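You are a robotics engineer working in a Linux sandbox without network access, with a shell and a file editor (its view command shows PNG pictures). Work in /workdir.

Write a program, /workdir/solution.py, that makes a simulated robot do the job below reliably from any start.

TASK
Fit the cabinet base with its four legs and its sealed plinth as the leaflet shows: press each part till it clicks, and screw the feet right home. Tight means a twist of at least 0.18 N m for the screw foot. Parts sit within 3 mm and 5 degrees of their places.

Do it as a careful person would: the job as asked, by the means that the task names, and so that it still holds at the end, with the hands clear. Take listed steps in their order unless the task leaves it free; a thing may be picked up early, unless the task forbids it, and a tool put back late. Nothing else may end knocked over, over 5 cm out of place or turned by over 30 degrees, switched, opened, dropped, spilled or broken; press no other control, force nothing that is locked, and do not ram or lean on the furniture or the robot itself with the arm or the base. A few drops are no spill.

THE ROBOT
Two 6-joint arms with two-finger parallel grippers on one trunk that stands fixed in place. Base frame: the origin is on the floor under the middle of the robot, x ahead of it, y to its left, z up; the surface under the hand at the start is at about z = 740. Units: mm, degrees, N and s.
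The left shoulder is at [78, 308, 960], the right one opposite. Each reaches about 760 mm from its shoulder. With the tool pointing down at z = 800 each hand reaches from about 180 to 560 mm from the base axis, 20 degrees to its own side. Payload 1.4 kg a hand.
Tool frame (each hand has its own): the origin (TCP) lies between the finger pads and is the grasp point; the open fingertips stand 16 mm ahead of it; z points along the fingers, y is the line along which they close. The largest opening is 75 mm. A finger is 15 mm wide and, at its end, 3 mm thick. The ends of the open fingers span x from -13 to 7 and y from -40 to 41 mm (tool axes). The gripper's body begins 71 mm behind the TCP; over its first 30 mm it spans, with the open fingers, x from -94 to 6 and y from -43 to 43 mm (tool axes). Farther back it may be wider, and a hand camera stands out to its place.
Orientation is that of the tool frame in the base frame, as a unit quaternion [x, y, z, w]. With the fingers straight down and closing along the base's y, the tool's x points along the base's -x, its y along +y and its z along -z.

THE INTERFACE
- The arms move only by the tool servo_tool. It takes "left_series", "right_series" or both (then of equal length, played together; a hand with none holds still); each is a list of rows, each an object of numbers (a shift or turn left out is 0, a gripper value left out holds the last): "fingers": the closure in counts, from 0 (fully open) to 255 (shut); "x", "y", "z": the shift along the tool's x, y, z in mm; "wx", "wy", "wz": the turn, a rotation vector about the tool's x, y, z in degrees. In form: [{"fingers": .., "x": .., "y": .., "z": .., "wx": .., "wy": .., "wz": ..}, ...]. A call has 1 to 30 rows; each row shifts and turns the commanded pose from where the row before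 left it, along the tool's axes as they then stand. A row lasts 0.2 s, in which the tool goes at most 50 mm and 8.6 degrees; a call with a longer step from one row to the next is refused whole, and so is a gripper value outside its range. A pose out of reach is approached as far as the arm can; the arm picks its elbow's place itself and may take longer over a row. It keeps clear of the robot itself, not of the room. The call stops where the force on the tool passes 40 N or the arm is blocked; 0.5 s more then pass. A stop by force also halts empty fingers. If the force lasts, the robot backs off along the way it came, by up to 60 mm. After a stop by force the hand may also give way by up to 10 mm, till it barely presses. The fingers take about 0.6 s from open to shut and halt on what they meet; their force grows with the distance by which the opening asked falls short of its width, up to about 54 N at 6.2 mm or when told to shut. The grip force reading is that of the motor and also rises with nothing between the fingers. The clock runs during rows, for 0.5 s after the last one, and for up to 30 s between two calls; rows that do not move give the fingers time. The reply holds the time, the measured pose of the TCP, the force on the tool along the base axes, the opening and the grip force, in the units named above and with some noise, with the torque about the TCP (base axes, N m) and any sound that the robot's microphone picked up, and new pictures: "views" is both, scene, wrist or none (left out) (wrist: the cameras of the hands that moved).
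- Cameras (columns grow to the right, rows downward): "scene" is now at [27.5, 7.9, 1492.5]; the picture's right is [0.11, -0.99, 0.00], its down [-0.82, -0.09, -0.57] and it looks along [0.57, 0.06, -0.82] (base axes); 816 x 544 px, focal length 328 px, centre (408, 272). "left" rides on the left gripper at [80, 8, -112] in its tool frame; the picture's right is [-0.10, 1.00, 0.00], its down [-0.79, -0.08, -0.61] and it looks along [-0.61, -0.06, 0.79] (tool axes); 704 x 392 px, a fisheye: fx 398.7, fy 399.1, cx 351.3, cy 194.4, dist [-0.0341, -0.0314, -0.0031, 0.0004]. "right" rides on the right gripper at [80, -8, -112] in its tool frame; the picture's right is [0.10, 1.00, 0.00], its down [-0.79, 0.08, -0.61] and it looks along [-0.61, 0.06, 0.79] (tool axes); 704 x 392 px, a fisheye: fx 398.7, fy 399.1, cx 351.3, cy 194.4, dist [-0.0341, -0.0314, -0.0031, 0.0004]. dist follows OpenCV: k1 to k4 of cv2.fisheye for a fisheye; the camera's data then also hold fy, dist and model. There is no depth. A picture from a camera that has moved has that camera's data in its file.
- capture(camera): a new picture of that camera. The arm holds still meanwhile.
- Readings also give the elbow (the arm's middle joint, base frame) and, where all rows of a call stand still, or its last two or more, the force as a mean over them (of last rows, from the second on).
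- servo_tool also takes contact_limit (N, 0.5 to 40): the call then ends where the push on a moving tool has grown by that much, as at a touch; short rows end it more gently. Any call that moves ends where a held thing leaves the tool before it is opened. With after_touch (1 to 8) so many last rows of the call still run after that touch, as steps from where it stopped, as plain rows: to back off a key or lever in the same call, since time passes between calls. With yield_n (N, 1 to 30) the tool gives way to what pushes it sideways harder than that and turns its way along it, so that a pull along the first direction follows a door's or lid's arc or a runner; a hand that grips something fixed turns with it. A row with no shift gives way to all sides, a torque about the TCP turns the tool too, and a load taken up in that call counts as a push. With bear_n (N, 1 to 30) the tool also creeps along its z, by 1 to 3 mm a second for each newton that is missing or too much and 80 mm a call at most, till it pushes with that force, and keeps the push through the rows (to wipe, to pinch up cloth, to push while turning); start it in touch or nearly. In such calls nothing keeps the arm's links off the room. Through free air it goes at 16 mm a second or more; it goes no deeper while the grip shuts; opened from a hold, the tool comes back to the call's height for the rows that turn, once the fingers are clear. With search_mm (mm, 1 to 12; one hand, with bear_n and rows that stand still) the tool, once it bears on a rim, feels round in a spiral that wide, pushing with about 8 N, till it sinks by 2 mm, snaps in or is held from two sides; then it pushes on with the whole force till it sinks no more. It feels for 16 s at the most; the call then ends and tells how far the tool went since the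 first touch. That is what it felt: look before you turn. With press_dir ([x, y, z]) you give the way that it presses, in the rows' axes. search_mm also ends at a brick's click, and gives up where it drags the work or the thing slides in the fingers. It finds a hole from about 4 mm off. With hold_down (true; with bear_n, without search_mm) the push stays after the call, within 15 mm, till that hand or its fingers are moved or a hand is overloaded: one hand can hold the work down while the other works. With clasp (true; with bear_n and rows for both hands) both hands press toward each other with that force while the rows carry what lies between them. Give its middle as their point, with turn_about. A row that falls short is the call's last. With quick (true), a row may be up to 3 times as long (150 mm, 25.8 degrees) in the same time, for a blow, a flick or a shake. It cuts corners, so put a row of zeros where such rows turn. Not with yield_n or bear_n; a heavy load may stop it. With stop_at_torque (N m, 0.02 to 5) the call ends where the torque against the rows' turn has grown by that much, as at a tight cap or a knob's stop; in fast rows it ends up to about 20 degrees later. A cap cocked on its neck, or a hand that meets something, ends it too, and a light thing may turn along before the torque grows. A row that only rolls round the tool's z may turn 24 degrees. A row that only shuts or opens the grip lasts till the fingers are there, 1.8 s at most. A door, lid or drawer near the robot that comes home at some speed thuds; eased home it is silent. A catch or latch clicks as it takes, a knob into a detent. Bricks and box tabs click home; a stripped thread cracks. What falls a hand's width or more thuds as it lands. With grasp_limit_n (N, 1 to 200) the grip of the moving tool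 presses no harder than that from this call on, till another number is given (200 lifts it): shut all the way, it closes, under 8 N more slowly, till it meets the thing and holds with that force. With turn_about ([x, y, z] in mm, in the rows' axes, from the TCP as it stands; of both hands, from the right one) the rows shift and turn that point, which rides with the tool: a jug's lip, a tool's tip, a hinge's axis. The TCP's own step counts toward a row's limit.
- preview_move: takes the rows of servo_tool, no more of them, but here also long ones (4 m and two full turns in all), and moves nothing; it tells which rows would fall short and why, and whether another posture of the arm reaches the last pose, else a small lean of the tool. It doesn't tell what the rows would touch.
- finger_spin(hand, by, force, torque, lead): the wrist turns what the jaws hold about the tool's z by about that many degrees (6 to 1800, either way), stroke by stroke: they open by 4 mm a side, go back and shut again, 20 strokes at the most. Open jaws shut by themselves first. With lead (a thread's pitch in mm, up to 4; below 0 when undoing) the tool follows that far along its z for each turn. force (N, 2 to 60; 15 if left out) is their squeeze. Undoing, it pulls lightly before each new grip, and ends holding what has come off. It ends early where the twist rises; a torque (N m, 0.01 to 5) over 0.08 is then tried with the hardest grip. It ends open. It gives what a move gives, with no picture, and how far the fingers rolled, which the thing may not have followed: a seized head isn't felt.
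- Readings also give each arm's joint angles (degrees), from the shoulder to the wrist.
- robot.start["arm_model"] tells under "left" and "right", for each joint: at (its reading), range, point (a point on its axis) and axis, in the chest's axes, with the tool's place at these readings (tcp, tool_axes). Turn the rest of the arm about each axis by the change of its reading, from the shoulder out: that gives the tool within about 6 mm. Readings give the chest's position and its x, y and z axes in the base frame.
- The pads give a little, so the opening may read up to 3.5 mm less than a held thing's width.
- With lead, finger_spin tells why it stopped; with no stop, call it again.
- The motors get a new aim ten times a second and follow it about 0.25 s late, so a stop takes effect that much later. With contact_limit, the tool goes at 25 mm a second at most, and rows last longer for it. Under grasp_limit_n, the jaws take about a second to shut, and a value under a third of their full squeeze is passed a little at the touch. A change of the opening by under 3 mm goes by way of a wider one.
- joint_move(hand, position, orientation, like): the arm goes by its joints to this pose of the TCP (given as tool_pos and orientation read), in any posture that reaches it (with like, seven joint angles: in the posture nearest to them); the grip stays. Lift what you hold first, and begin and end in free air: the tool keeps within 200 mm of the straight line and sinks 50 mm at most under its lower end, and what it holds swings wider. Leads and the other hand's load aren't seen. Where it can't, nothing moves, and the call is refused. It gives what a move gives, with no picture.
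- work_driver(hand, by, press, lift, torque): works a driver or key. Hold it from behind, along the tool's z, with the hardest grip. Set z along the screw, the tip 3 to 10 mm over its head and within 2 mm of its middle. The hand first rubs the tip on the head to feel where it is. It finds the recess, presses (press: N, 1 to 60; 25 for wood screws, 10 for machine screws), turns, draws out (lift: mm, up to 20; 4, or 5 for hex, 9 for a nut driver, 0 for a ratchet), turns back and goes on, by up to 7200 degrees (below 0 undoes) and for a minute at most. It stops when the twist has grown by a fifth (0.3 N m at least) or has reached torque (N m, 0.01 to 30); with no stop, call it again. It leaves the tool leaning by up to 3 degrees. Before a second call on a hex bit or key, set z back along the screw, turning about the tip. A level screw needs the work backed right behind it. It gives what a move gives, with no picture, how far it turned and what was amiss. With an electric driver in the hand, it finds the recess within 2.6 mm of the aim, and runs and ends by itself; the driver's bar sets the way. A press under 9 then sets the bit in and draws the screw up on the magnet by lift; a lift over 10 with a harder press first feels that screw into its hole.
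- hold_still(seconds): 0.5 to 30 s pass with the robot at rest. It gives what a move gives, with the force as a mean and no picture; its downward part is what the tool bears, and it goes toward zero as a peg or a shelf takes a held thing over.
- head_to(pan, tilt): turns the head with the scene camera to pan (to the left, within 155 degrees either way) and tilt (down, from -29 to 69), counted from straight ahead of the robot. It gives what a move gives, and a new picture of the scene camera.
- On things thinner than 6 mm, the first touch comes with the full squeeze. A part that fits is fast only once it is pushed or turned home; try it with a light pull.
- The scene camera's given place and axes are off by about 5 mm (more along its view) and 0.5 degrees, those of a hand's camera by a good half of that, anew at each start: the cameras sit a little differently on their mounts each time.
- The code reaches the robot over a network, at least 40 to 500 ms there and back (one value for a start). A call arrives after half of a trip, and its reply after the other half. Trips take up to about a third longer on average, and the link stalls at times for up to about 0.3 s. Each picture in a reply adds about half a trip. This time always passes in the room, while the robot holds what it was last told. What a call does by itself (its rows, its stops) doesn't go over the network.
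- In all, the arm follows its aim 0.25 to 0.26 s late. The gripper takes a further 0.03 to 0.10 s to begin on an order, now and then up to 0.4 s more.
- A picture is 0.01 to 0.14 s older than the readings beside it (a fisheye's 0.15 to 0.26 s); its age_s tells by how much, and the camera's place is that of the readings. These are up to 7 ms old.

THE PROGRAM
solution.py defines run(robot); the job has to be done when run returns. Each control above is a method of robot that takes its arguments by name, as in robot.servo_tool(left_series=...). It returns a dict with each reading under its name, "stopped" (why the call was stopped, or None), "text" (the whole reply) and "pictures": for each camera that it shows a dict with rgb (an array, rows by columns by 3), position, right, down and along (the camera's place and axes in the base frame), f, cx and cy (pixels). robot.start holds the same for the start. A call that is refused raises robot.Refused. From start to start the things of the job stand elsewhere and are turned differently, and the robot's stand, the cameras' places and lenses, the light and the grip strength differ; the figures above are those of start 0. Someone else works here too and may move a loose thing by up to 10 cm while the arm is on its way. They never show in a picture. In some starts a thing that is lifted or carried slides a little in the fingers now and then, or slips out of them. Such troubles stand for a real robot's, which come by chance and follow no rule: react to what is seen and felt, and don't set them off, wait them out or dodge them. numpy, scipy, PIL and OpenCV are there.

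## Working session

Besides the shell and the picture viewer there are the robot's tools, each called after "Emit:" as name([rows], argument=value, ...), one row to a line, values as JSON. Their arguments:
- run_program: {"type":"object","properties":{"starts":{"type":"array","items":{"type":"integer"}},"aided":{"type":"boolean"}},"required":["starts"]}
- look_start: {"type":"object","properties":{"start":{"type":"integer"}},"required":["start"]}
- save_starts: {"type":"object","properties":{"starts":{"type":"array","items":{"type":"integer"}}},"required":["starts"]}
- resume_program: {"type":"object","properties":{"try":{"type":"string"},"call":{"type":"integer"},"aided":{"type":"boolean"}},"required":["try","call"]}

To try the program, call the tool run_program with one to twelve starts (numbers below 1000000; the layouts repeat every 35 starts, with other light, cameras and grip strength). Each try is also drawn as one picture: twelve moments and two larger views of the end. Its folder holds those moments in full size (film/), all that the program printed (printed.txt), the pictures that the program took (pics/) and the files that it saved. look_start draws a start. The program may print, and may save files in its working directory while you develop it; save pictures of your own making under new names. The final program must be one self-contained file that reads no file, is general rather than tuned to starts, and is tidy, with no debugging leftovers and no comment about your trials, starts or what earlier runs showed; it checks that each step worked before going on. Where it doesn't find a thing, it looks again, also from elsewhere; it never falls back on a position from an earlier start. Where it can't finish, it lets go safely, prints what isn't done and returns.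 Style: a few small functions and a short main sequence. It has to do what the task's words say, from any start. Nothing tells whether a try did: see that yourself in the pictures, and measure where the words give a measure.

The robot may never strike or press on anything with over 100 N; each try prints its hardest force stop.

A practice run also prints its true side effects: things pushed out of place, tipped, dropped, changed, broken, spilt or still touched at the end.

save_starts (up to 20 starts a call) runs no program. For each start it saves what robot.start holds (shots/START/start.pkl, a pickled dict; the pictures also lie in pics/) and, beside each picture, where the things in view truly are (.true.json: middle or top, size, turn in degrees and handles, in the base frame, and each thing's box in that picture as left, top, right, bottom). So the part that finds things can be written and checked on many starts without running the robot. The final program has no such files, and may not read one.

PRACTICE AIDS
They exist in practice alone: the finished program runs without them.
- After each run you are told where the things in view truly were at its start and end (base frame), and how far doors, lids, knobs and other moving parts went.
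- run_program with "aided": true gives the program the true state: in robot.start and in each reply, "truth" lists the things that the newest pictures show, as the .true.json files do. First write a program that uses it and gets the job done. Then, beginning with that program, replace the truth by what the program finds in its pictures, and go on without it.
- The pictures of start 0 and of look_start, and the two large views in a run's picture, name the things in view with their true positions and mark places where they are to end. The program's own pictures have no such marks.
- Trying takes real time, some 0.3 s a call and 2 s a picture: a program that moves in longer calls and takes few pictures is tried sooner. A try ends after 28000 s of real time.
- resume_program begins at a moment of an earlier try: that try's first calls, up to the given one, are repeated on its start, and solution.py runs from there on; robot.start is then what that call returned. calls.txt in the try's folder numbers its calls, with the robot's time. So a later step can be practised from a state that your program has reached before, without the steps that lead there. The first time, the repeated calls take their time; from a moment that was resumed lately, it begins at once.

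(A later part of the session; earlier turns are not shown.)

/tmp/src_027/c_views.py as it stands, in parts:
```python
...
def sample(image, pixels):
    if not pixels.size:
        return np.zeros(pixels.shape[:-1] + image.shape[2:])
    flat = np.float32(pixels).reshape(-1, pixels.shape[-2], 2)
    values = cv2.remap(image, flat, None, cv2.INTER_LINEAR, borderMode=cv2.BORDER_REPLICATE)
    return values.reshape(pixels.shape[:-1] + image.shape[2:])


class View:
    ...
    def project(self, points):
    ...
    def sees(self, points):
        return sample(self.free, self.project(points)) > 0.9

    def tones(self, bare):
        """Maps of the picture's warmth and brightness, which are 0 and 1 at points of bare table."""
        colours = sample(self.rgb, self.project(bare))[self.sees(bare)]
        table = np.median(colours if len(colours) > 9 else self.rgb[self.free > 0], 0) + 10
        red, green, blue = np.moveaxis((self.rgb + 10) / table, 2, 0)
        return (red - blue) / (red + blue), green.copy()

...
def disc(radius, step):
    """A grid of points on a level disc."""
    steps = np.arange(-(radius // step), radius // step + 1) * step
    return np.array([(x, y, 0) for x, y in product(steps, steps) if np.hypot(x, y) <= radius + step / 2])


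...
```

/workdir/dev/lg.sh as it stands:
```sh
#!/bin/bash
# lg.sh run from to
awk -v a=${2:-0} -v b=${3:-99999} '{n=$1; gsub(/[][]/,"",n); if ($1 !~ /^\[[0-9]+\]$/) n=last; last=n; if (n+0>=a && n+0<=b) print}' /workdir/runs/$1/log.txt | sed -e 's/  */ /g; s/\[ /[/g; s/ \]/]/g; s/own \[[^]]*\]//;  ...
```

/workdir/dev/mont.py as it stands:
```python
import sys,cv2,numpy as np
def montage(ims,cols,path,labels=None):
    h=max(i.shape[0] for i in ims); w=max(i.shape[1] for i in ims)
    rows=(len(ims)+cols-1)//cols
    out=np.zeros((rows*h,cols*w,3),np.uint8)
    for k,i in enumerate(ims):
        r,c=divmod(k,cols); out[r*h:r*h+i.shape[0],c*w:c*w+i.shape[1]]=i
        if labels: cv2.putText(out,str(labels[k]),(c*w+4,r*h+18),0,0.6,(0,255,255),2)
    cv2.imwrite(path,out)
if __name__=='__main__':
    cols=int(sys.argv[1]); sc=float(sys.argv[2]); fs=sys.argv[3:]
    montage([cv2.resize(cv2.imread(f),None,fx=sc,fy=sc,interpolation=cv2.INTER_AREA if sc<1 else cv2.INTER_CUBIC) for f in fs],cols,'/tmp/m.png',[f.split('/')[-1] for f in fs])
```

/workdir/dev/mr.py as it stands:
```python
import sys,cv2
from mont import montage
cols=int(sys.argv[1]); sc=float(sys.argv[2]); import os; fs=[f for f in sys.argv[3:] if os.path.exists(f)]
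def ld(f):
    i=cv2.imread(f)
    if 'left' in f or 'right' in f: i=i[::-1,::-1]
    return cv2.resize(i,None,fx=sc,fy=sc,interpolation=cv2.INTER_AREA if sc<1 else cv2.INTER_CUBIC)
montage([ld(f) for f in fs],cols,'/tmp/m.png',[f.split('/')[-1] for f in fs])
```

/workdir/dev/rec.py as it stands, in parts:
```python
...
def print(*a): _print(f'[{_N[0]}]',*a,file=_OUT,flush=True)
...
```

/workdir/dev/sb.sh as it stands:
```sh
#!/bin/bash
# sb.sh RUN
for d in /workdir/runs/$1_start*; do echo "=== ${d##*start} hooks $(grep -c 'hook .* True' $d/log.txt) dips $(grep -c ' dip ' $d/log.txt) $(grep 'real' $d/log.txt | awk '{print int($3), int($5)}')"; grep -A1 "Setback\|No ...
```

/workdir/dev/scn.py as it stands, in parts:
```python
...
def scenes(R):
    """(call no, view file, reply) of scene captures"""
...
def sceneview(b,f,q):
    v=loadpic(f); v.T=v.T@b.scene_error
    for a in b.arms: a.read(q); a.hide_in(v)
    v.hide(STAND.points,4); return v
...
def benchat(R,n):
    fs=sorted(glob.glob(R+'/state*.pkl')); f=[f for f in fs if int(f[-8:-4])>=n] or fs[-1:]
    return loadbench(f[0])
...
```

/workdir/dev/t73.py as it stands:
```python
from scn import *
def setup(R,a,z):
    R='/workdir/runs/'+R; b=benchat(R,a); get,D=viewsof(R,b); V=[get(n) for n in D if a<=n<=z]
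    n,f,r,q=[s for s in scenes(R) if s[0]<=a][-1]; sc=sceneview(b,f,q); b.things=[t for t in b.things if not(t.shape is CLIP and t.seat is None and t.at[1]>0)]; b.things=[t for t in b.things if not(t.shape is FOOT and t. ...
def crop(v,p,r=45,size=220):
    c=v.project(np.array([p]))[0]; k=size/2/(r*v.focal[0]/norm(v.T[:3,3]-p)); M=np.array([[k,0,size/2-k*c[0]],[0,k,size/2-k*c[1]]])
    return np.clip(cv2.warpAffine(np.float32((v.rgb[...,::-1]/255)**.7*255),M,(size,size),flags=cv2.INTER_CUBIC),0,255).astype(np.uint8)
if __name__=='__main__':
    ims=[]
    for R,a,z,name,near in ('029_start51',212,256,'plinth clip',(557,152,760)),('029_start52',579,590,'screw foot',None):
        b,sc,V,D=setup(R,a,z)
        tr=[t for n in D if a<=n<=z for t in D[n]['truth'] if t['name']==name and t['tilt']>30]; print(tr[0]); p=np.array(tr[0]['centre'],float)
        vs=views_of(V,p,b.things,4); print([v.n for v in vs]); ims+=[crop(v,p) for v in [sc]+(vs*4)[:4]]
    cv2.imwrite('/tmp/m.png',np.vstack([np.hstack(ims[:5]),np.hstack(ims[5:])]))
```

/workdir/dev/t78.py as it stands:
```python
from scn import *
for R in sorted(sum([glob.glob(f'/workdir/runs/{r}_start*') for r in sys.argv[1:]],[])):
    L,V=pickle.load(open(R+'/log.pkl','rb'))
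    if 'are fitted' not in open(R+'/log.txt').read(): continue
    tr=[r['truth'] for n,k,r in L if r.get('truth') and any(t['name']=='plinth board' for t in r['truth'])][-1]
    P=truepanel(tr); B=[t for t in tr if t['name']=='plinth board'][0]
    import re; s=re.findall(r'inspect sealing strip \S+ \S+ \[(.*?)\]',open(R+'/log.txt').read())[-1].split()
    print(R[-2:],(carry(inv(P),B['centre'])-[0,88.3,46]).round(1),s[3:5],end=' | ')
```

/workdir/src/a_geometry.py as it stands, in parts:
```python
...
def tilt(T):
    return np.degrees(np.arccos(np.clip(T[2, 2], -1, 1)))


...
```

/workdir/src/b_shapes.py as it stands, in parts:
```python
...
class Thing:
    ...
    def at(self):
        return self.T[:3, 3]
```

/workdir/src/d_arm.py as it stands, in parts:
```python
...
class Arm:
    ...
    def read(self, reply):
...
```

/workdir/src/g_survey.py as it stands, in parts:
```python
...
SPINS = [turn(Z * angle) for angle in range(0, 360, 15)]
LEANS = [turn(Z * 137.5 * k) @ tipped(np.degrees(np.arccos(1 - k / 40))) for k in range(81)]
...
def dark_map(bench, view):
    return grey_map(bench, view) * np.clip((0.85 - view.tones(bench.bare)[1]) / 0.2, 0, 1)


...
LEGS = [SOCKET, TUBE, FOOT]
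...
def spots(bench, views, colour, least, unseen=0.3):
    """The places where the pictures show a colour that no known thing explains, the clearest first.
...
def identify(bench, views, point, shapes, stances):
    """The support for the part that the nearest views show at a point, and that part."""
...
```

Emit:
run_program(starts=[35,36,39,41,44,47,48,54,60,63,73,101], aided=true)

```text
start 35: the program ran to its end; ended at 2080 s after 938 calls; force stops 0; side effects: none; picture: runs/031_start35/film.png
truly, at the start (base frame, mm): cabinet base panel middle [502.0, -48.0, 749.0], turned 11.0 degrees; plinth clip middle [562.0, 184.0, 773.0], turned 80.0 degrees; plinth clip middle [558.0, -295.0, 773.0], turned -105.0 degrees; plinth board middle [524.0, -476.0, 792.0], turned 179.0 degrees; leg socket middle [534.0, 442.0, 757.0], turned -15.0 degrees; leg tube middle [375.0, 180.0, 786.0], turned -90.0 degrees; screw foot middle [615.0, 263.0, 762.0], turned 89.0 degrees; leg socket middle [502.0, -561.0, 757.0], turned -85.0 degrees; leg tube middle [355.0, -281.0, 786.0], turned -93.0 degrees; screw foot middle [511.0, -373.0, 762.0], turned -93.0 degrees; leg socket middle [380.0, 410.0, 757.0], turned -25.0 degrees; leg tube middle [455.0, 180.0, 786.0], turned -90.0 degrees; screw foot middle [716.0, 210.0, 759.0], turned 154.0 degrees; leg socket middle [660.0, -224.0, 757.0], turned -136.0 degrees; leg tube middle [435.0, -285.0, 786.0], turned -93.0 degrees; screw foot middle [680.0, -346.0, 759.0], turned 89.0 degrees
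truly, at the end (base frame, mm): cabinet base panel middle [431.0, -45.0, 749.0], turned 12.0 degrees; plinth clip middle [532.0, 31.0, 794.0], turned 12.0 degrees; plinth clip middle [307.0, -16.0, 794.0], turned 12.0 degrees; plinth board middle [412.0, 42.0, 804.0], turned 12.0 degrees; leg socket middle [534.0, 22.0, 765.0], turned -92.0 degrees; leg tube middle [309.0, -24.0, 803.0], turned -123.0 degrees; screw foot middle [534.0, 22.0, 840.0], turned 83.0 degrees; leg socket middle [338.0, -167.0, 765.0], turned -43.0 degrees; leg tube middle [338.0, -167.0, 803.0], turned -66.0 degrees; screw foot middle [338.0, -167.0, 840.0], turned -37.0 degrees; leg socket middle [309.0, -24.0, 765.0], turned -29.0 degrees; leg tube middle [534.0, 22.0, 803.0], turned -108.0 degrees; screw foot middle [309.0, -24.0, 840.0], turned 136.0 degrees; leg socket middle [564.0, -120.0, 765.0], turned -64.0 degrees; leg tube middle [564.0, -120.0, 803.0], turned -80.0 degrees; screw foot middle [564.0, -120.0, 840.0], turned 144.0 degrees

start 36: the program ran to its end; ended at 1828 s after 841 calls; force stops 0; side effects: none; picture: runs/031_start36/film.png
truly, at the start (base frame, mm): cabinet base panel middle [328.0, -54.0, 749.0], turned -90.0 degrees; plinth clip middle [501.0, 219.0, 773.0], turned 78.0 degrees; plinth clip middle [372.0, -359.0, 773.0], turned -56.0 degrees; plinth board middle [363.0, -456.0, 792.0], turned -178.0 degrees; leg socket middle [373.0, 367.0, 765.0], turned -156.0 degrees; leg tube middle [314.0, 221.0, 786.0], turned -92.0 degrees; screw foot middle [477.0, 301.0, 762.0], turned -92.0 degrees; leg socket middle [197.0, -369.0, 771.0], turned -90.0 degrees; leg tube middle [197.0, -284.0, 786.0], turned -90.0 degrees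; screw foot middle [388.0, -581.0, 759.0], turned 68.0 degrees; leg socket middle [505.0, 429.0, 757.0], turned 140.0 degrees; leg tube middle [394.0, 218.0, 786.0], turned -92.0 degrees; screw foot middle [609.0, 302.0, 760.0], turned 2.0 degrees; leg socket middle [413.0, -239.0, 770.0], turned 171.0 degrees; leg tube middle [574.0, -230.0, 779.0], turned 49.0 degrees; screw foot middle [626.0, -347.0, 759.0], turned -168.0 degrees
truly, at the end (base frame, mm): cabinet base panel middle [328.0, -54.0, 749.0], turned -90.0 degrees; plinth clip middle [381.0, 61.0, 794.0], turned -90.0 degrees; plinth clip middle [382.0, -169.0, 794.0], turned -90.0 degrees; plinth board middle [416.0, -54.0, 804.0], turned -90.0 degrees; leg socket middle [373.0, 61.0, 765.0], turned 130.0 degrees; leg tube middle [228.0, 61.0, 803.0], turned -137.0 degrees; screw foot middle [228.0, 61.0, 840.0], turned -124.0 degrees; leg socket middle [228.0, -169.0, 765.0], turned -45.0 degrees; leg tube middle [228.0, -169.0, 803.0], turned -105.0 degrees; screw foot middle [373.0, -169.0, 840.0], turned 147.0 degrees; leg socket middle [228.0, 61.0, 765.0], turned 171.0 degrees; leg tube middle [373.0, 61.0, 803.0], turned -121.0 degrees; screw foot middle [373.0, 61.0, 840.0], turned -18.0 degrees; leg socket middle [373.0, -169.0, 765.0], turned 171.0 degrees; leg tube middle [373.0, -169.0, 803.0], turned 79.0 degrees; screw foot middle [228.0, -169.0, 840.0], turned -71.0 degrees

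start 39: the program ran to its end; ended at 2938 s after 1219 calls; force stops 0; side effects: none; picture: runs/031_start39/film.png
truly, at the start (base frame, mm): cabinet base panel middle [461.0, -109.0, 749.0], turned -95.0 degrees; plinth clip middle [482.0, 126.0, 773.0], turned -163.0 degrees; plinth clip middle [478.0, -335.0, 773.0], turned -102.0 degrees; plinth board middle [414.0, -647.0, 786.0], turned 11.0 degrees; leg socket middle [491.0, 275.0, 758.0], turned 154.0 degrees; leg tube middle [373.0, 376.0, 779.0], turned -70.0 degrees; screw foot middle [406.0, 207.0, 762.0], turned -92.0 degrees; leg socket middle [275.0, -415.0, 771.0], turned -90.0 degrees; leg tube middle [275.0, -330.0, 786.0], turned -90.0 degrees; screw foot middle [529.0, -480.0, 758.0], turned 160.0 degrees; leg socket middle [259.0, 338.0, 757.0], turned 133.0 degrees; leg tube middle [323.0, 125.0, 786.0], turned -92.0 degrees; screw foot middle [641.0, 194.0, 759.0], turned 128.0 degrees; leg socket middle [289.0, -201.0, 758.0], turned 54.0 degrees; leg tube middle [355.0, -330.0, 786.0], turned -90.0 degrees; screw foot middle [601.0, -369.0, 759.0], turned -88.0 degrees
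truly, at the end (base frame, mm): cabinet base panel middle [461.0, -109.0, 749.0], turned -95.0 degrees; plinth clip middle [482.0, 126.0, 773.0], turned -163.0 degrees; plinth clip middle [478.0, -335.0, 773.0], turned -102.0 degrees; plinth board middle [414.0, -647.0, 786.0], turned 11.0 degrees; leg socket middle [516.0, 2.0, 765.0], turned 178.0 degrees; leg tube middle [373.0, 376.0, 779.0], turned -70.0 degrees; screw foot middle [406.0, 207.0, 762.0], turned -92.0 degrees; leg socket middle [351.0, -214.0, 765.0], turned -35.0 degrees; leg tube middle [275.0, -330.0, 786.0], turned -90.0 degrees; screw foot middle [529.0, -480.0, 758.0], turned 160.0 degrees; leg socket middle [371.0, 15.0, 765.0], turned -15.0 degrees; leg tube middle [323.0, 125.0, 786.0], turned -92.0 degrees; screw foot middle [641.0, 194.0, 759.0], turned 128.0 degrees; leg socket middle [289.0, -201.0, 758.0], turned 54.0 degrees; leg tube middle [355.0, -330.0, 786.0], turned -90.0 degrees; screw foot middle [601.0, -369.0, 759.0], turned -88.0 degrees
EXC k
    checkpoint(bench)  #DBG
    ~~~~~~~~~~^^^^^^^
  File "solution.py", line 2247, in checkpoint
    if _LOG[-1][2]['t']>TMAX or sum(t.home for t in b.things)>=NMAX: raise KeyError('stop')
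                                                                     ^^^^^^^^^^^^^^^^^^^^^^
KeyError: 'stop'

start 41: the program ran to its end; ended at 1968 s after 866 calls; force stops 0; side effects: none; picture: runs/031_start41/film.png
truly, at the start (base frame, mm): cabinet base panel middle [477.0, 3.0, 749.0], turned -90.0 degrees; plinth clip middle [498.0, 234.0, 773.0], turned 156.0 degrees; plinth clip middle [438.0, -209.0, 773.0], turned 151.0 degrees; plinth board middle [490.0, -455.0, 792.0], turned -176.0 degrees; leg socket middle [543.0, 379.0, 757.0], turned 103.0 degrees; leg tube middle [297.0, 225.0, 786.0], turned -91.0 degrees; screw foot middle [458.0, 307.0, 762.0], turned -91.0 degrees; leg socket middle [289.0, -293.0, 771.0], turned -92.0 degrees; leg tube middle [292.0, -208.0, 786.0], turned -92.0 degrees; screw foot middle [449.0, -298.0, 762.0], turned -92.0 degrees; leg socket middle [613.0, 246.0, 757.0], turned 149.0 degrees; leg tube middle [377.0, 223.0, 786.0], turned -91.0 degrees; screw foot middle [359.0, 397.0, 759.0], turned -89.0 degrees; leg socket middle [369.0, -295.0, 771.0], turned -92.0 degrees; leg tube middle [372.0, -210.0, 786.0], turned -92.0 degrees; screw foot middle [657.0, -272.0, 759.0], turned -105.0 degrees
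truly, at the end (base frame, mm): cabinet base panel middle [438.0, 1.0, 749.0], turned -93.0 degrees; plinth clip middle [499.0, 112.0, 794.0], turned -95.0 degrees; plinth clip middle [485.0, -117.0, 794.0], turned -94.0 degrees; plinth board middle [525.0, -5.0, 804.0], turned -94.0 degrees; leg socket middle [345.0, 122.0, 765.0], turned 157.0 degrees; leg tube middle [345.0, 122.0, 803.0], turned -109.0 degrees; screw foot middle [345.0, 122.0, 840.0], turned -110.0 degrees; leg socket middle [332.0, -108.0, 765.0], turned -65.0 degrees; leg tube middle [332.0, -108.0, 803.0], turned -80.0 degrees; screw foot middle [332.0, -108.0, 840.0], turned -45.0 degrees; leg socket middle [490.0, 113.0, 765.0], turned 131.0 degrees; leg tube middle [490.0, 113.0, 803.0], turned -109.0 degrees; screw foot middle [490.0, 113.0, 840.0], turned -112.0 degrees; leg socket middle [476.0, -116.0, 765.0], turned -110.0 degrees; leg tube middle [476.0, -116.0, 803.0], turned -140.0 degrees; screw foot middle [476.0, -116.0, 840.0], turned -60.0 degrees

start 44: the program ran to its end; ended at 2195 s after 949 calls; force stops 0; side effects: none; picture: runs/031_start44/film.png
truly, at the start (base frame, mm): cabinet base panel middle [420.0, -44.0, 749.0], turned -86.0 degrees; plinth clip middle [559.0, 204.0, 773.0], turned -158.0 degrees; plinth clip middle [386.0, -355.0, 773.0], turned -142.0 degrees; plinth board middle [491.0, -475.0, 792.0], turned 177.0 degrees; leg socket middle [318.0, 334.0, 757.0], turned -41.0 degrees; leg tube middle [325.0, 180.0, 786.0], turned -90.0 degrees; screw foot middle [485.0, 265.0, 762.0], turned -90.0 degrees; leg socket middle [276.0, -217.0, 758.0], turned 104.0 degrees; leg tube middle [308.0, -284.0, 786.0], turned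 -86.0 degrees; screw foot middle [474.0, -356.0, 762.0], turned -86.0 degrees; leg socket middle [535.0, 475.0, 758.0], turned 51.0 degrees; leg tube middle [405.0, 180.0, 786.0], turned -90.0 degrees; screw foot middle [701.0, 190.0, 759.0], turned -113.0 degrees; leg socket middle [604.0, -230.0, 760.0], turned 60.0 degrees; leg tube middle [388.0, -277.0, 786.0], turned -86.0 degrees; screw foot middle [669.0, -382.0, 759.0], turned 15.0 degrees
truly, at the end (base frame, mm): cabinet base panel middle [418.0, -45.0, 749.0], turned -85.0 degrees; plinth clip middle [462.0, 74.0, 794.0], turned -85.0 degrees; plinth clip middle [481.0, -155.0, 794.0], turned -85.0 degrees; plinth board middle [506.0, -37.0, 804.0], turned -85.0 degrees; leg socket middle [309.0, 62.0, 765.0], turned -142.0 degrees; leg tube middle [309.0, 62.0, 803.0], turned -101.0 degrees; screw foot middle [309.0, 62.0, 840.0], turned -119.0 degrees; leg socket middle [328.0, -168.0, 765.0], turned 146.0 degrees; leg tube middle [328.0, -168.0, 803.0], turned -51.0 degrees; screw foot middle [473.0, -156.0, 840.0], turned -44.0 degrees; leg socket middle [454.0, 74.0, 765.0], turned -87.0 degrees; leg tube middle [454.0, 74.0, 803.0], turned -101.0 degrees; screw foot middle [328.0, -168.0, 840.0], turned -157.0 degrees; leg socket middle [473.0, -156.0, 765.0], turned 149.0 degrees; leg tube middle [473.0, -156.0, 803.0], turned -66.0 degrees; screw foot middle [454.0, 74.0, 840.0], turned 74.0 degrees

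start 47: the program ran to its end; ended at 1720 s after 884 calls; force stops 0; side effects: none; picture: runs/031_start47/film.png
truly, at the start (base frame, mm): cabinet base panel middle [395.0, 9.0, 749.0], turned -93.0 degrees; plinth clip middle [500.0, 231.0, 773.0], turned 142.0 degrees; plinth clip middle [387.0, -222.0, 773.0], turned 116.0 degrees; plinth board middle [371.0, -443.0, 792.0], turned 163.0 degrees; leg socket middle [259.0, 409.0, 768.0], turned 130.0 degrees; leg tube middle [345.0, 517.0, 779.0], turned -173.0 degrees; screw foot middle [612.0, 356.0, 759.0], turned -72.0 degrees; leg socket middle [237.0, -301.0, 771.0], turned -89.0 degrees; leg tube middle [590.0, -76.0, 779.0], turned -27.0 degrees; screw foot middle [397.0, -298.0, 762.0], turned -89.0 degrees; leg socket middle [396.0, 372.0, 768.0], turned -178.0 degrees; leg tube middle [355.0, 230.0, 786.0], turned -90.0 degrees; screw foot middle [515.0, 315.0, 762.0], turned -90.0 degrees; leg socket middle [317.0, -299.0, 771.0], turned -89.0 degrees; leg tube middle [316.0, -214.0, 786.0], turned -89.0 degrees; screw foot middle [602.0, -342.0, 759.0], turned 148.0 degrees
truly, at the end (base frame, mm): cabinet base panel middle [396.0, 8.0, 749.0], turned -94.0 degrees; plinth clip middle [457.0, 119.0, 794.0], turned -94.0 degrees; plinth clip middle [441.0, -111.0, 794.0], turned -94.0 degrees; plinth board middle [483.0, 2.0, 804.0], turned -94.0 degrees; leg socket middle [304.0, 129.0, 765.0], turned 66.0 degrees; leg tube middle [448.0, 119.0, 803.0], turned 123.0 degrees; screw foot middle [448.0, 119.0, 840.0], turned -97.0 degrees; leg socket middle [433.0, -110.0, 765.0], turned -108.0 degrees; leg tube middle [433.0, -110.0, 803.0], turned -46.0 degrees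; screw foot middle [289.0, -101.0, 840.0], turned -62.0 degrees; leg socket middle [448.0, 119.0, 765.0], turned -95.0 degrees; leg tube middle [304.0, 129.0, 803.0], turned -108.0 degrees; screw foot middle [304.0, 129.0, 840.0], turned -52.0 degrees; leg socket middle [289.0, -101.0, 765.0], turned -48.0 degrees; leg tube middle [289.0, -101.0, 803.0], turned -63.0 degrees; screw foot middle [433.0, -110.0, 840.0], turned -173.0 degrees

start 48: the program ran to its end; ended at 1722 s after 891 calls; force stops 0; side effects: none; picture: runs/031_start48/film.png
truly, at the start (base frame, mm): cabinet base panel middle [504.0, 50.0, 749.0], turned -99.0 degrees; plinth clip middle [501.0, 310.0, 773.0], turned -35.0 degrees; plinth clip middle [463.0, -200.0, 773.0], turned 117.0 degrees; plinth board middle [486.0, -401.0, 792.0], turned 177.0 degrees; leg socket middle [488.0, 443.0, 758.0], turned 163.0 degrees; leg tube middle [325.0, 280.0, 786.0], turned -90.0 degrees; screw foot middle [578.0, 574.0, 759.0], turned -117.0 degrees; leg socket middle [319.0, -281.0, 771.0], turned -90.0 degrees; leg tube middle [320.0, -196.0, 786.0], turned -90.0 degrees; screw foot middle [479.0, -282.0, 762.0], turned -90.0 degrees; leg socket middle [643.0, 414.0, 757.0], turned -91.0 degrees; leg tube middle [405.0, 280.0, 786.0], turned -90.0 degrees; screw foot middle [640.0, 329.0, 759.0], turned 171.0 degrees; leg socket middle [645.0, -54.0, 758.0], turned -90.0 degrees; leg tube middle [656.0, -182.0, 779.0], turned -93.0 degrees; screw foot middle [618.0, -293.0, 760.0], turned -107.0 degrees
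truly, at the end (base frame, mm): cabinet base panel middle [443.0, 44.0, 749.0], turned -107.0 degrees; plinth clip middle [529.0, 138.0, 794.0], turned -107.0 degrees; plinth clip middle [461.0, -82.0, 794.0], turned -107.0 degrees; plinth board middle [527.0, 19.0, 804.0], turned -107.0 degrees; leg socket middle [382.0, 183.0, 765.0], turned 110.0 degrees; leg tube middle [382.0, 183.0, 803.0], turned -108.0 degrees; screw foot middle [520.0, 141.0, 840.0], turned -133.0 degrees; leg socket middle [314.0, -36.0, 765.0], turned -63.0 degrees; leg tube middle [314.0, -36.0, 803.0], turned -63.0 degrees; screw foot middle [314.0, -36.0, 840.0], turned -24.0 degrees; leg socket middle [520.0, 141.0, 765.0], turned -169.0 degrees; leg tube middle [520.0, 141.0, 803.0], turned -107.0 degrees; screw foot middle [382.0, 183.0, 840.0], turned 166.0 degrees; leg socket middle [452.0, -79.0, 765.0], turned -79.0 degrees; leg tube middle [452.0, -79.0, 803.0], turned -95.0 degrees; screw foot middle [452.0, -79.0, 840.0], turned -59.0 degrees

start 54: the program ran to its end; ended at 1812 s after 885 calls; force stops 0; side effects: none; picture: runs/031_start54/film.png
truly, at the start (base frame, mm): cabinet base panel middle [389.0, 13.0, 749.0], turned -93.0 degrees; plinth clip middle [415.0, 310.0, 773.0], turned 121.0 degrees; plinth clip middle [472.0, -232.0, 773.0], turned 28.0 degrees; plinth board middle [453.0, -456.0, 792.0], turned 160.0 degrees; leg socket middle [251.0, 435.0, 758.0], turned -93.0 degrees; leg tube middle [549.0, 491.0, 779.0], turned -114.0 degrees; screw foot middle [614.0, 330.0, 759.0], turned 129.0 degrees; leg socket middle [315.0, -212.0, 771.0], turned -111.0 degrees; leg tube middle [241.0, -221.0, 786.0], turned -89.0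 degrees; screw foot middle [403.0, -303.0, 762.0], turned -89.0 degrees; leg socket middle [370.0, 488.0, 757.0], turned -43.0 degrees; leg tube middle [355.0, 230.0, 786.0], turned -90.0 degrees; screw foot middle [599.0, 235.0, 759.0], turned 63.0 degrees; leg socket middle [323.0, -304.0, 771.0], turned -89.0 degrees; leg tube middle [583.0, -211.0, 779.0], turned 170.0 degrees; screw foot middle [644.0, -287.0, 759.0], turned 29.0 degrees
truly, at the end (base frame, mm): cabinet base panel middle [389.0, 13.0, 749.0], turned -93.0 degrees; plinth clip middle [447.0, 125.0, 794.0], turned -93.0 degrees; plinth clip middle [437.0, -104.0, 794.0], turned -93.0 degrees; plinth board middle [476.0, 9.0, 804.0], turned -93.0 degrees; leg socket middle [294.0, 132.0, 765.0], turned 160.0 degrees; leg tube middle [439.0, 126.0, 803.0], turned -147.0 degrees; screw foot middle [294.0, 132.0, 840.0], turned 144.0 degrees; leg socket middle [429.0, -104.0, 765.0], turned -99.0 degrees; leg tube middle [284.0, -98.0, 803.0], turned -92.0 degrees; screw foot middle [284.0, -98.0, 840.0], turned -29.0 degrees; leg socket middle [439.0, 126.0, 765.0], turned -5.0 degrees; leg tube middle [294.0, 132.0, 803.0], turned -108.0 degrees; screw foot middle [439.0, 126.0, 840.0], turned 106.0 degrees; leg socket middle [284.0, -98.0, 765.0], turned -47.0 degrees; leg tube middle [429.0, -104.0, 803.0], turned -177.0 degrees; screw foot middle [429.0, -104.0, 840.0], turned 53.0 degrees

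start 60: the program ran to its end; ended at 1991 s after 998 calls; force stops 0; side effects: none; picture: runs/031_start60/film.png
truly, at the start (base frame, mm): cabinet base panel middle [517.0, -25.0, 749.0], turned -1.0 degrees; plinth clip middle [567.0, 294.0, 773.0], turned 157.0 degrees; plinth clip middle [559.0, -242.0, 773.0], turned -124.0 degrees; plinth board middle [475.0, -410.0, 792.0], turned -175.0 degrees; leg socket middle [441.0, 146.0, 758.0], turned 16.0 degrees; leg tube middle [398.0, 234.0, 786.0], turned -91.0 degrees; screw foot middle [424.0, 501.0, 759.0], turned 104.0 degrees; leg socket middle [412.0, -229.0, 771.0], turned 112.0 degrees; leg tube middle [558.0, -534.0, 779.0], turned 80.0 degrees; screw foot middle [565.0, -319.0, 762.0], turned -90.0 degrees; leg socket middle [495.0, 390.0, 758.0], turned -109.0 degrees; leg tube middle [592.0, 483.0, 779.0], turned 65.0 degrees; screw foot middle [540.0, 184.0, 760.0], turned 5.0 degrees; leg socket middle [485.0, -318.0, 771.0], turned -90.0 degrees; leg tube middle [485.0, -233.0, 786.0], turned -90.0 degrees; screw foot middle [645.0, -320.0, 762.0], turned -90.0 degrees
truly, at the end (base frame, mm): cabinet base panel middle [442.0, -23.0, 749.0], turned -2.0 degrees; plinth clip middle [329.0, 35.0, 794.0], turned -2.0 degrees; plinth clip middle [559.0, 28.0, 794.0], turned -2.0 degrees; plinth board middle [444.0, 67.0, 804.0], turned -2.0 degrees; leg socket middle [328.0, 26.0, 765.0], turned 2.0 degrees; leg tube middle [328.0, 26.0, 803.0], turned -122.0 degrees; screw foot middle [328.0, 26.0, 840.0], turned 40.0 degrees; leg socket middle [324.0, -119.0, 765.0], turned 140.0 degrees; leg tube middle [554.0, -126.0, 803.0], turned 109.0 degrees; screw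 foot middle [324.0, -119.0, 840.0], turned -35.0 degrees; leg socket middle [558.0, 19.0, 765.0], turned -80.0 degrees; leg tube middle [558.0, 19.0, 803.0], turned 17.0 degrees; screw foot middle [558.0, 19.0, 840.0], turned -5.0 degrees; leg socket middle [554.0, -126.0, 765.0], turned -77.0 degrees; leg tube middle [324.0, -119.0, 803.0], turned -77.0 degrees; screw foot middle [554.0, -126.0, 840.0], turned -50.0 degrees

start 63: the program ran to its end; ended at 1934 s after 1009 calls; force stops 0; side effects: none; picture: runs/031_start63/film.png
truly, at the start (base frame, mm): cabinet base panel middle [463.0, -6.0, 749.0], turned -180.0 degrees; plinth clip middle [534.0, 227.0, 773.0], turned 57.0 degrees; plinth clip middle [496.0, -204.0, 773.0], turned -103.0 degrees; plinth board middle [472.0, -405.0, 792.0], turned 175.0 degrees; leg socket middle [312.0, 380.0, 758.0], turned -16.0 degrees; leg tube middle [385.0, 146.0, 769.0], turned -170.0 degrees; screw foot middle [470.0, 309.0, 762.0], turned -92.0 degrees; leg socket middle [434.0, -500.0, 757.0], turned 79.0 degrees; leg tube middle [293.0, -198.0, 786.0], turned -91.0 degrees; screw foot middle [683.0, -331.0, 759.0], turned -171.0 degrees; leg socket middle [573.0, 372.0, 758.0], turned 145.0 degrees; leg tube middle [462.0, 521.0, 779.0], turned 159.0 degrees; screw foot middle [679.0, 267.0, 759.0], turned -95.0 degrees; leg socket middle [372.0, -283.0, 771.0], turned -91.0 degrees; leg tube middle [373.0, -198.0, 786.0], turned -91.0 degrees; screw foot middle [532.0, -285.0, 762.0], turned -91.0 degrees
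truly, at the end (base frame, mm): cabinet base panel middle [447.0, -9.0, 749.0], turned 177.0 degrees; plinth clip middle [329.0, -57.0, 794.0], turned 177.0 degrees; plinth clip middle [559.0, -68.0, 794.0], turned 177.0 degrees; plinth board middle [442.0, -97.0, 804.0], turned 177.0 degrees; leg socket middle [337.0, 96.0, 765.0], turned -65.0 degrees; leg tube middle [559.0, -60.0, 803.0], turned -98.0 degrees; screw foot middle [337.0, 96.0, 840.0], turned -119.0 degrees; leg socket middle [559.0, -60.0, 765.0], turned 121.0 degrees; leg tube middle [330.0, -49.0, 803.0], turned -79.0 degrees; screw foot middle [559.0, -60.0, 840.0], turned -134.0 degrees; leg socket middle [567.0, 85.0, 765.0], turned -165.0 degrees; leg tube middle [567.0, 85.0, 803.0], turned 112.0 degrees; screw foot middle [567.0, 85.0, 840.0], turned -104.0 degrees; leg socket middle [330.0, -49.0, 765.0], turned -49.0 degrees; leg tube middle [337.0, 96.0, 803.0], turned -48.0 degrees; screw foot middle [330.0, -49.0, 840.0], turned -91.0 degrees

start 73: the program ran to its end; ended at 2264 s after 1115 calls; force stops 0; side effects: none; picture: runs/031_start73/film.png
truly, at the start (base frame, mm): cabinet base panel middle [329.0, -52.0, 749.0], turned -88.0 degrees; plinth clip middle [455.0, 171.0, 773.0], turned 33.0 degrees; plinth clip middle [412.0, -284.0, 773.0], turned -100.0 degrees; plinth board middle [392.0, -455.0, 792.0], turned -178.0 degrees; leg socket middle [267.0, 418.0, 757.0], turned -122.0 degrees; leg tube middle [214.0, 176.0, 786.0], turned -92.0 degrees; screw foot middle [377.0, 257.0, 762.0], turned -92.0 degrees; leg socket middle [291.0, -235.0, 769.0], turned -175.0 degrees; leg tube middle [225.0, -567.0, 779.0], turned -123.0 degrees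; screw foot middle [372.0, -366.0, 762.0], turned -88.0 degrees; leg socket middle [353.0, 318.0, 764.0], turned -63.0 degrees; leg tube middle [294.0, 174.0, 786.0], turned -92.0 degrees; screw foot middle [648.0, 257.0, 759.0], turned -2.0 degrees; leg socket middle [508.0, -271.0, 760.0], turned -55.0 degrees; leg tube middle [534.0, -157.0, 779.0], turned 121.0 degrees; screw foot middle [388.0, -562.0, 759.0], turned -69.0 degrees
truly, at the end (base frame, mm): cabinet base panel middle [341.0, -56.0, 749.0], turned -86.0 degrees; plinth clip middle [386.0, 62.0, 794.0], turned -88.0 degrees; plinth clip middle [402.0, -168.0, 794.0], turned -87.0 degrees; plinth board middle [429.0, -52.0, 805.0], turned -86.0 degrees; leg socket middle [378.0, 62.0, 765.0], turned 137.0 degrees; leg tube middle [233.0, 51.0, 803.0], turned -58.0 degrees; screw foot middle [233.0, 51.0, 840.0], turned -117.0 degrees; leg socket middle [249.0, -178.0, 765.0], turned -159.0 degrees; leg tube middle [249.0, -178.0, 803.0], turned -14.0 degrees; screw foot middle [249.0, -178.0, 840.0], turned 15.0 degrees; leg socket middle [233.0, 51.0, 765.0], turned -118.0 degrees; leg tube middle [378.0, 62.0, 803.0], turned -103.0 degrees; screw foot middle [378.0, 62.0, 840.0], turned -30.0 degrees; leg socket middle [394.0, -168.0, 765.0], turned -14.0 degrees; leg tube middle [394.0, -168.0, 803.0], turned 126.0 degrees; screw foot middle [394.0, -168.0, 840.0], turned 0.0 degrees

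start 101: the program ran to its end; ended at 2053 s after 981 calls; force stops 0; side effects: none; picture: runs/031_start101/film.png
truly, at the start (base frame, mm): cabinet base panel middle [420.0, -10.0, 749.0], turned -89.0 degrees; plinth clip middle [462.0, 242.0, 773.0], turned -71.0 degrees; plinth clip middle [586.0, -233.0, 773.0], turned 144.0 degrees; plinth board middle [431.0, -492.0, 786.0], turned -4.0 degrees; leg socket middle [596.0, 220.0, 757.0], turned -3.0 degrees; leg tube middle [236.0, 119.0, 779.0], turned 85.0 degrees; screw foot middle [545.0, 316.0, 760.0], turned 8.0 degrees; leg socket middle [262.0, -420.0, 757.0], turned 177.0 degrees; leg tube middle [334.0, -248.0, 786.0], turned -86.0 degrees; screw foot middle [499.0, -323.0, 762.0], turned -86.0 degrees; leg socket middle [467.0, 438.0, 758.0], turned 151.0 degrees; leg tube middle [325.0, 238.0, 786.0], turned -91.0 degrees; screw foot middle [309.0, 480.0, 759.0], turned -16.0 degrees; leg socket middle [420.0, -328.0, 771.0], turned -86.0 degrees; leg tube middle [414.0, -243.0, 786.0], turned -86.0 degrees; screw foot middle [597.0, -381.0, 758.0], turned 34.0 degrees
truly, at the end (base frame, mm): cabinet base panel middle [421.0, -10.0, 749.0], turned -89.0 degrees; plinth clip middle [472.0, 106.0, 794.0], turned -89.0 degrees; plinth clip middle [477.0, -124.0, 794.0], turned -89.0 degrees; plinth board middle [509.0, -9.0, 804.0], turned -89.0 degrees; leg socket middle [463.0, 106.0, 765.0], turned -16.0 degrees; leg tube middle [318.0, 103.0, 803.0], turned 86.0 degrees; screw foot middle [463.0, 106.0, 840.0], turned -2.0 degrees; leg socket middle [469.0, -124.0, 765.0], turned 88.0 degrees; leg tube middle [324.0, -127.0, 803.0], turned -54.0 degrees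; screw foot middle [469.0, -124.0, 840.0], turned -17.0 degrees; leg socket middle [318.0, 103.0, 765.0], turned 92.0 degrees; leg tube middle [463.0, 106.0, 803.0], turned -164.0 degrees; screw foot middle [318.0, 103.0, 840.0], turned -85.0 degrees; leg socket middle [324.0, -127.0, 765.0], turned -40.0 degrees; leg tube middle [469.0, -124.0, 803.0], turned -70.0 degrees; screw foot middle [324.0, -127.0, 840.0], turned 170.0 degrees
```

```bash
cd /workdir/dev; ./sb.sh 031 | grep -v "TMAX\|\^\^\|KeyErr" | grep -v "are fitted" | cut -c1-130; python t78.py 031
```

```text
=== 101 hooks 1 dips 17 2950 172
[325] Setback: a plinth clip is not quite home  @put_in, insert, finish]
[392] Setback: a plinth clip is not quite home  @put_in, insert, finish]
[428] Setback: a plinth clip is not quite home  @put_right, insert, finish]
[641] Setback: the screw foot sits badly in the fingers  @put_in, insert, hover]
=== 35 hooks 1 dips 15 3027 149
[473] Setback: the screw foot is not where it was  @put_in, regrip, fetch, pick_up, take_hold]
=== 36 hooks 1 dips 16 2670 153
=== 39 hooks 0 dips 3 4119 591
[174] Setback: the leg socket is not where it was  @put_in, pick_up, look_again]
[547] Setback: no leg socket is to be seen  @put_in, choose]
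[725] Setback: no leg socket is to be seen  @put_in, choose]
[889] Setback: no leg socket is to be seen  @put_in, choose]
[1065] Setback: no leg socket is to be seen  @put_in, choose]
=== 41 hooks 1 dips 17 2756 154
=== 44 hooks 1 dips 20 3291 175
[633] Setback: the screw foot has moved in the fingers  @put_in, pick_up, check_grip]
=== 47 hooks 1 dips 16 2538 162
[328] Setback: a plinth clip is not quite home  @put_in, insert, finish]
[868] Setback: a sealing strip is not quite home  @put_in, insert, finish]
=== 48 hooks 1 dips 16 2537 149
=== 54 hooks 1 dips 15 2713 176
[194] Setback: the leg socket is not where it was  @put_in, regrip, pick_up, take_hold]
[366] Setback: a plinth clip is not quite home  @put_in, insert, finish]
=== 60 hooks 1 dips 17 2908 147
=== 63 hooks 1 dips 18 3064 197
[569] Setback: the panel is not where it was  @screw_home, look_at_work, panel_in]
[586] Setback: the panel is not where it was  @screw_home, look_at_work, panel_in]
[604] Setback: the panel is not where it was  @screw_home, look_at_work, panel_in]
=== 73 hooks 1 dips 16 3655 267
[127] Setback: the leg socket sits badly in the fingers  @put_in, insert, hover]
[235] Setback: the leg socket is not where it was  @put_in, regrip, pick_up, take_hold]
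[272] Setback: the leg socket is not where it was  @put_in, regrip, pick_up, look_again]
[458] Setback: the plinth clip is not where it was  @put_in, pick_up, look_again]
[496] Setback: a plinth clip is not quite home  @put_in, insert, finish]
[1015] Setback: the left arm was stopped in row 12 (left hand): the held thing left the tool; the commanded pose is now the measur
[1094] Setback: a sealing strip is not quite home  @put_in, insert, finish]
01 [ 1.3 -0.3  0. ] ['1.6', '-1.1'] | 35 [-0.7  0.9  0. ] ['-0.7', '0.9'] | 36 [ 0.  -0.3  0. ] ['-0.4', '-0.7'] | 41 [ 1.  -1.3  0. ] ['0.2', '-1.'] | 44 [-0.5 -0.3  0. ] ['-0.3', '-0.1'] | 47 [-0.1 -1.1  0. ] ['-0.7', '-1.2'] | 48 [-0.8 -0.8  0. ] ['-0.9', '-0.7'] | 54 [ 0.1 -1.2  0. ] ['-1.1', '-0.9'] | 60 [-0.5  1.3  0. ] ['-0.7', '0.6'] | 63 [ 0.6 -0.5  0. ] ['0.4', '-0.7'] | 73 [ 2.  -0.2  1. ] ['2.7', '-0.8'] | 
```

```bash
cd /workdir/dev; W=170 ./lg.sh 031_start39 0 420 | grep "part leg socket\|Setb\|pick \|plan" | awk '/pick|Setb|plan/ || /\[2[6-9][0-9].* -[12][0-9][0-9]/' | cut -c1-130 | head -24; W=170 ./lg.sh 031_start73 1005 1115 | grep "inspect\|centre\|snap\|Setb\|watch\|plan\|long\|hook " | sed 's/F \[.*//' | cut -c1-130; python mr.py 3 1 ../runs/031_start39/d0174_p.jpg ../runs/031_start39/pics/000_scene.png
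```

```text
[172] plan leg socket left [-115. -100.] pitch 0 [-0. 0. 18.5] 38
[174] pick leg socket left [252.2 339.1 757.5] 1 0.08 [0.2 -0.7 -0. -11.4 -4.6 -0.2]
[174] Setback: the leg socket is not where it was
[322] plan leg socket left [-115. -100.] pitch 0 [-0. 0. 18.5] 38
[324] pick leg socket left [299.2 384.4 760.5] 1 0.76 [-0.6 -2.1 0. 1.6 -0.7 -1.3]
[344] plan leg socket left [-115. 45.] pitch 30 [-4.5 0. 17.3] 38
[346] pick leg socket left [483. 274.9 758.7] 10 0.52 [-0.1 0.2 0. 1.6 0.1 -0.2]
[371] plan leg socket right [115. -100.] pitch 0 [-0. 0. 18.5] 38
[375] pick leg socket right [264.2 -414.7 771.6] 1 0.71 [1.1 -1.2 -0. 1.7 -0.1 -0.3]
[1006] long sealing strip 0.66 [0.1 -0.1 0.5 336.1 360.5 749.]
[1007] plan sealing strip left [0. 93.3] pitch 30 [35.5 0. 12.8] 20
[1015] Setback: the left arm was stopped in row 12 (left hand): the held thing left the tool; the commanded pose is now the measur
[1032] long sealing strip 0.39 [-0.2 -0.1 -28.7 424.9 312.3 765.2]
[1033] plan sealing strip left [0. 93.3] pitch 20 [-3.1 0. 12.5] 20
[1045] watch 96 [35.1 -18.9 47. 20.3 -19.4 -57.1] 451754 [232.4 -138.5 149.9]
[1049] hook -1 1 True [-2.1 -0.7 14.4]
[1062] >> ['heard: snap'] None
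[1070] centre [8.6 -0.7 -1.2] rot [0.9 0.2 -0.1] 
[1074] centre [8. -0.7 -1.2] rot [0.8 0.2 -0.1] 
[1080] centre [7.4 -0.7 -1.2] rot [0.8 0.1 -0.1] 
[1086] centre [6.7 -1.1 -1.] rot [1. -0.4 -0.6] 
[1094] inspect sealing strip 0.48 288 [0.3 0. -0.2 4.8 -2.5 10.4] ([], [([341, -56], -86.0)])
[1094] Setback: a sealing strip is not quite home
[1105] watch 71 [-35.9 -7.9 48.1 9.2 0.3 79.6] 259297 [-295.5 -49.7 149.4]
[1109] inspect sealing strip 0.2 256 [-0.1 1.2 -0.1 2.7 -0.8 -1.7] ([], [([341, -56], -86.0)])
```

View /tmp/m.png

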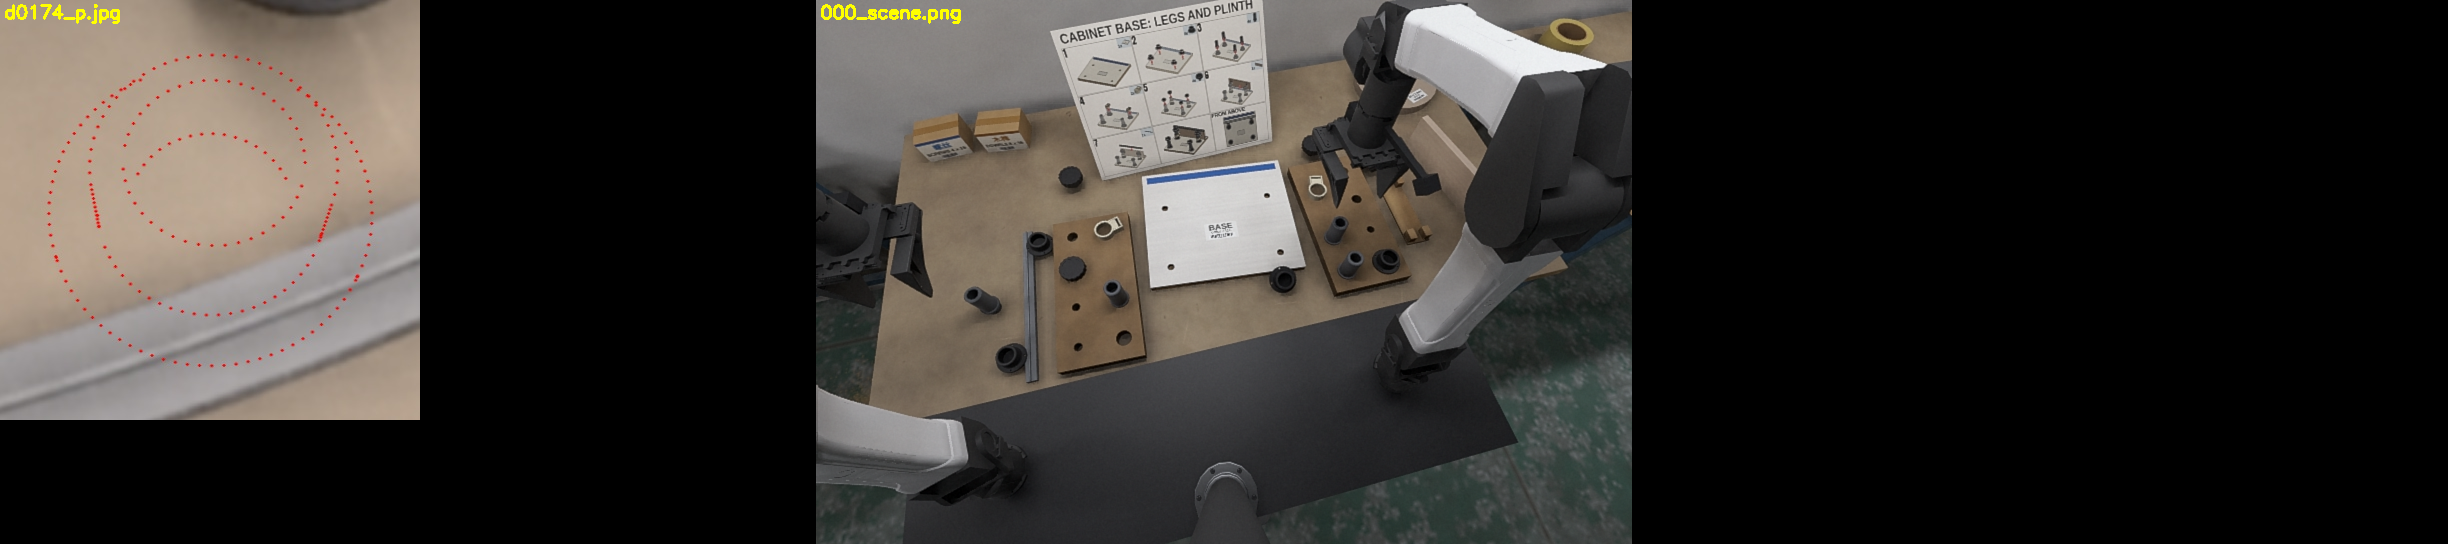

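```bash
cd /workdir/dev; cat > t80.py <<'EOF'
from scn import *
R='/workdir/runs/031_start39'; b=benchat(R,400); print(b.table[[0,2]]); print([(t.shape.name[-4:],t.at.round().tolist(),round(tilt(t.T))) for t in b.things if norm(t.at-[289,-201,760])<260])
n,f,r,q=[s for s in scenes(R) if s[0]<=405][-1]; sc=sceneview(b,f,q); p=np.array([[289,-201,765.]]); px=sc.project(p+disc(15,5)); w,br=sc.tones(b.bare)
print(n,sample(w,px).mean(),sample(br,px).mean(),sample(dark_map(b,sc),px).mean(),sc.sees(p)); print(spots(b,[sc],dark_map,0.3))
EOF
python t80.py;  W=170 ./lg.sh 031_start39 0 170 | grep "part.*True\|long" | cut -c1-90 | sed 's/part//; s/True//' | tr '\n' ';'
```

```text
[[ 180. -792.  740.]
 [ 908.  590.  740.]]
[('anel', [453.0, -108.0, 758.0], 0), ('tray', [385.0, -374.0, 765.0], 0), ('tube', [346.0, -331.0, 786.0], 0), ('cket', [343.0, -214.0, 765.0], 0), ('tube', [264.0, -330.0, 786.0], 0), ('clip', [462.0, -333.0, 773.0], 0), ('foot', [280.0, -202.0, 759.0], 9), ('cket', [363.0, 15.0, 765.0], 0)]
397 -0.14980392 0.29768127 0.99688905 [ True]
[array([ 514., -480.,  768.]), array([ 322., -774.,  768.]), array([ 406., -774.,  768.]), array([ 274., -780.,  768.]), array([ 196., -714.,  768.]), array([ 466., -774.,  768.]), array([ 592., -774.,  768.]), array([ 514., -780.,  768.]), array([364., 294., 768.]), array([436., 294., 768.]), array([ 640., -780.,  768.]), array([484., 288., 768.]), array([292., 294., 768.]), array([ 226., -756.,  768.]), array([ 688., -774.,  768.]), array([ 280., -714.,  768.]), array([ 334., -714.,  768.]), array([ 370., -678.,  768.]), array([ 424., -678.,  768.]), array([ 478., -678.,  768.]), array([ 196., -444.,  768.]), array([ 196., -390.,  768.]), array([ 196., -336.,  768.]), array([ 196., -282.,  768.]), array([ 196., -228.,  768.]),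 array([ 196., -174.,  768.]), array([ 196., -120.,  768.]), array([196., -66., 768.]), array([196., -12., 768.]), array([196.,  42., 768.]), array([196.,  96., 768.]), array([196., 150., 768.]), array([196., 204., 768.]), array([196., 258., 768.]), array([196., 312., 768.]), array([196., 366., 768.]), array([196., 420., 768.])]
[93] long plinth board 0.67 [-0.6 -0.2 11. 404.6 -642.3 784.3];[93] long sealing strip 0.56 [-0. 0.2 -0.6 362.2 305.7 747.4];[93]  screw foot 0.89 [633.8 193.2 758.9] 1 ;[93]  screw foot 0.89 [593.2 -369.6 756.8] 1 ;[93]  screw foot 0.84 [397.7 207.1 762.9] 1 ;[93]  leg tube 0.84 [314.4 124.2 783.2] 1 ;[93]  leg tube 0.84 [314.8 123.2 782.2] 1 ;[93]  leg tube 0.79 [366.8 376.1 778.3] 0 ;[93]  leg tube 0.76 [346.1 -330.8 783.8] 0 ;[93]  leg socket 0.73 [264.2 -414.7 771.6] 1 ;[93]  leg socket 0.71 [252.2 339.1 757.5] 1 ;[93]  leg tube 0.62 [264.3 -330.1 783.9] 0 ;[93]  plinth clip 0.8 [472.1 132.2 771.6] 0 ;[93]  plinth clip 0.76 [461.9 -332.7 771.7] 0 ;[93]  screw foot 0.67 [280.3 -202.4 753.8] 9 ;[111]  leg socket 0.49 [483. 274.9 758.7] 10 ;
```

```bash
cd /workdir/dev; cat > t81.py <<'EOF'
from t73 import *
import re,collections
b,sc,V,D=setup('031_start39',50,93); b.things=[t for t in b.things if norm(t.at-[280,-202,759])>30]
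for p in (280,-202),(516,-480):
  for s in LEGS:
    for st in SPINS[:1],LEANS:
        u,t=identify(b,V,np.array([*p,768.]),[s],st); print(s.name[-4:],round(u,2),t and t.at.round(),t and round(tilt(t.T)),end='; ')
  print([v.n for v in identify.views])
S=collections.defaultdict(list)
for f in glob.glob('/workdir/runs/03[01]*/log.txt')+glob.glob('/workdir/runs/029*/log.txt'):
    for m in re.finditer(r'part \w+ (\w+) (\S+) \[.*\] (\d+) True',open(f).read()): S[m[1],int(m[3])>15].append(float(m[2]))
for k in sorted(S): print(k,len(S[k]),np.percentile(S[k],[0,2,10,50,90]))
EOF
python t81.py
```

```text
cket 0.42 [ 279. -202.  761.] 8; cket 0.67 [ 280. -201.  756.] 26; tube 0.31 [ 272. -200.  781.] 3; tube 0.36 [ 271. -204.  779.] 32; foot 0.67 [ 280. -202.  754.] 9; foot 0.41 [ 275. -199.  777.] 161; [76, 86]
cket 0.27 [ 522. -490.  750.] 2; cket 0.27 [ 519. -483.  762.] 25; tube 0.23 [ 509. -496.  775.] 1; tube 0.25 [ 518. -482.  765.] 63; foot 0.34 [ 516. -481.  751.] 7; foot 0.69 [ 519. -480.  758.] 53; [78, 80, 90]
('clip', False) 76 [0.69 0.69 0.74 0.79 0.82]
('foot', False) 153 [0.64 0.73 0.83 0.88 0.91]
('foot', True) 9 [0.5  0.51 0.56 0.75 0.8 ]
('socket', False) 120 [0.49 0.59 0.66 0.73 0.77]
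('socket', True) 34 [0.54 0.55 0.59 0.66 0.73]
('tube', False) 159 [0.45 0.62 0.69 0.76 0.81]
('tube', True) 10 [0.63 0.64 0.68 0.71 0.81]
```

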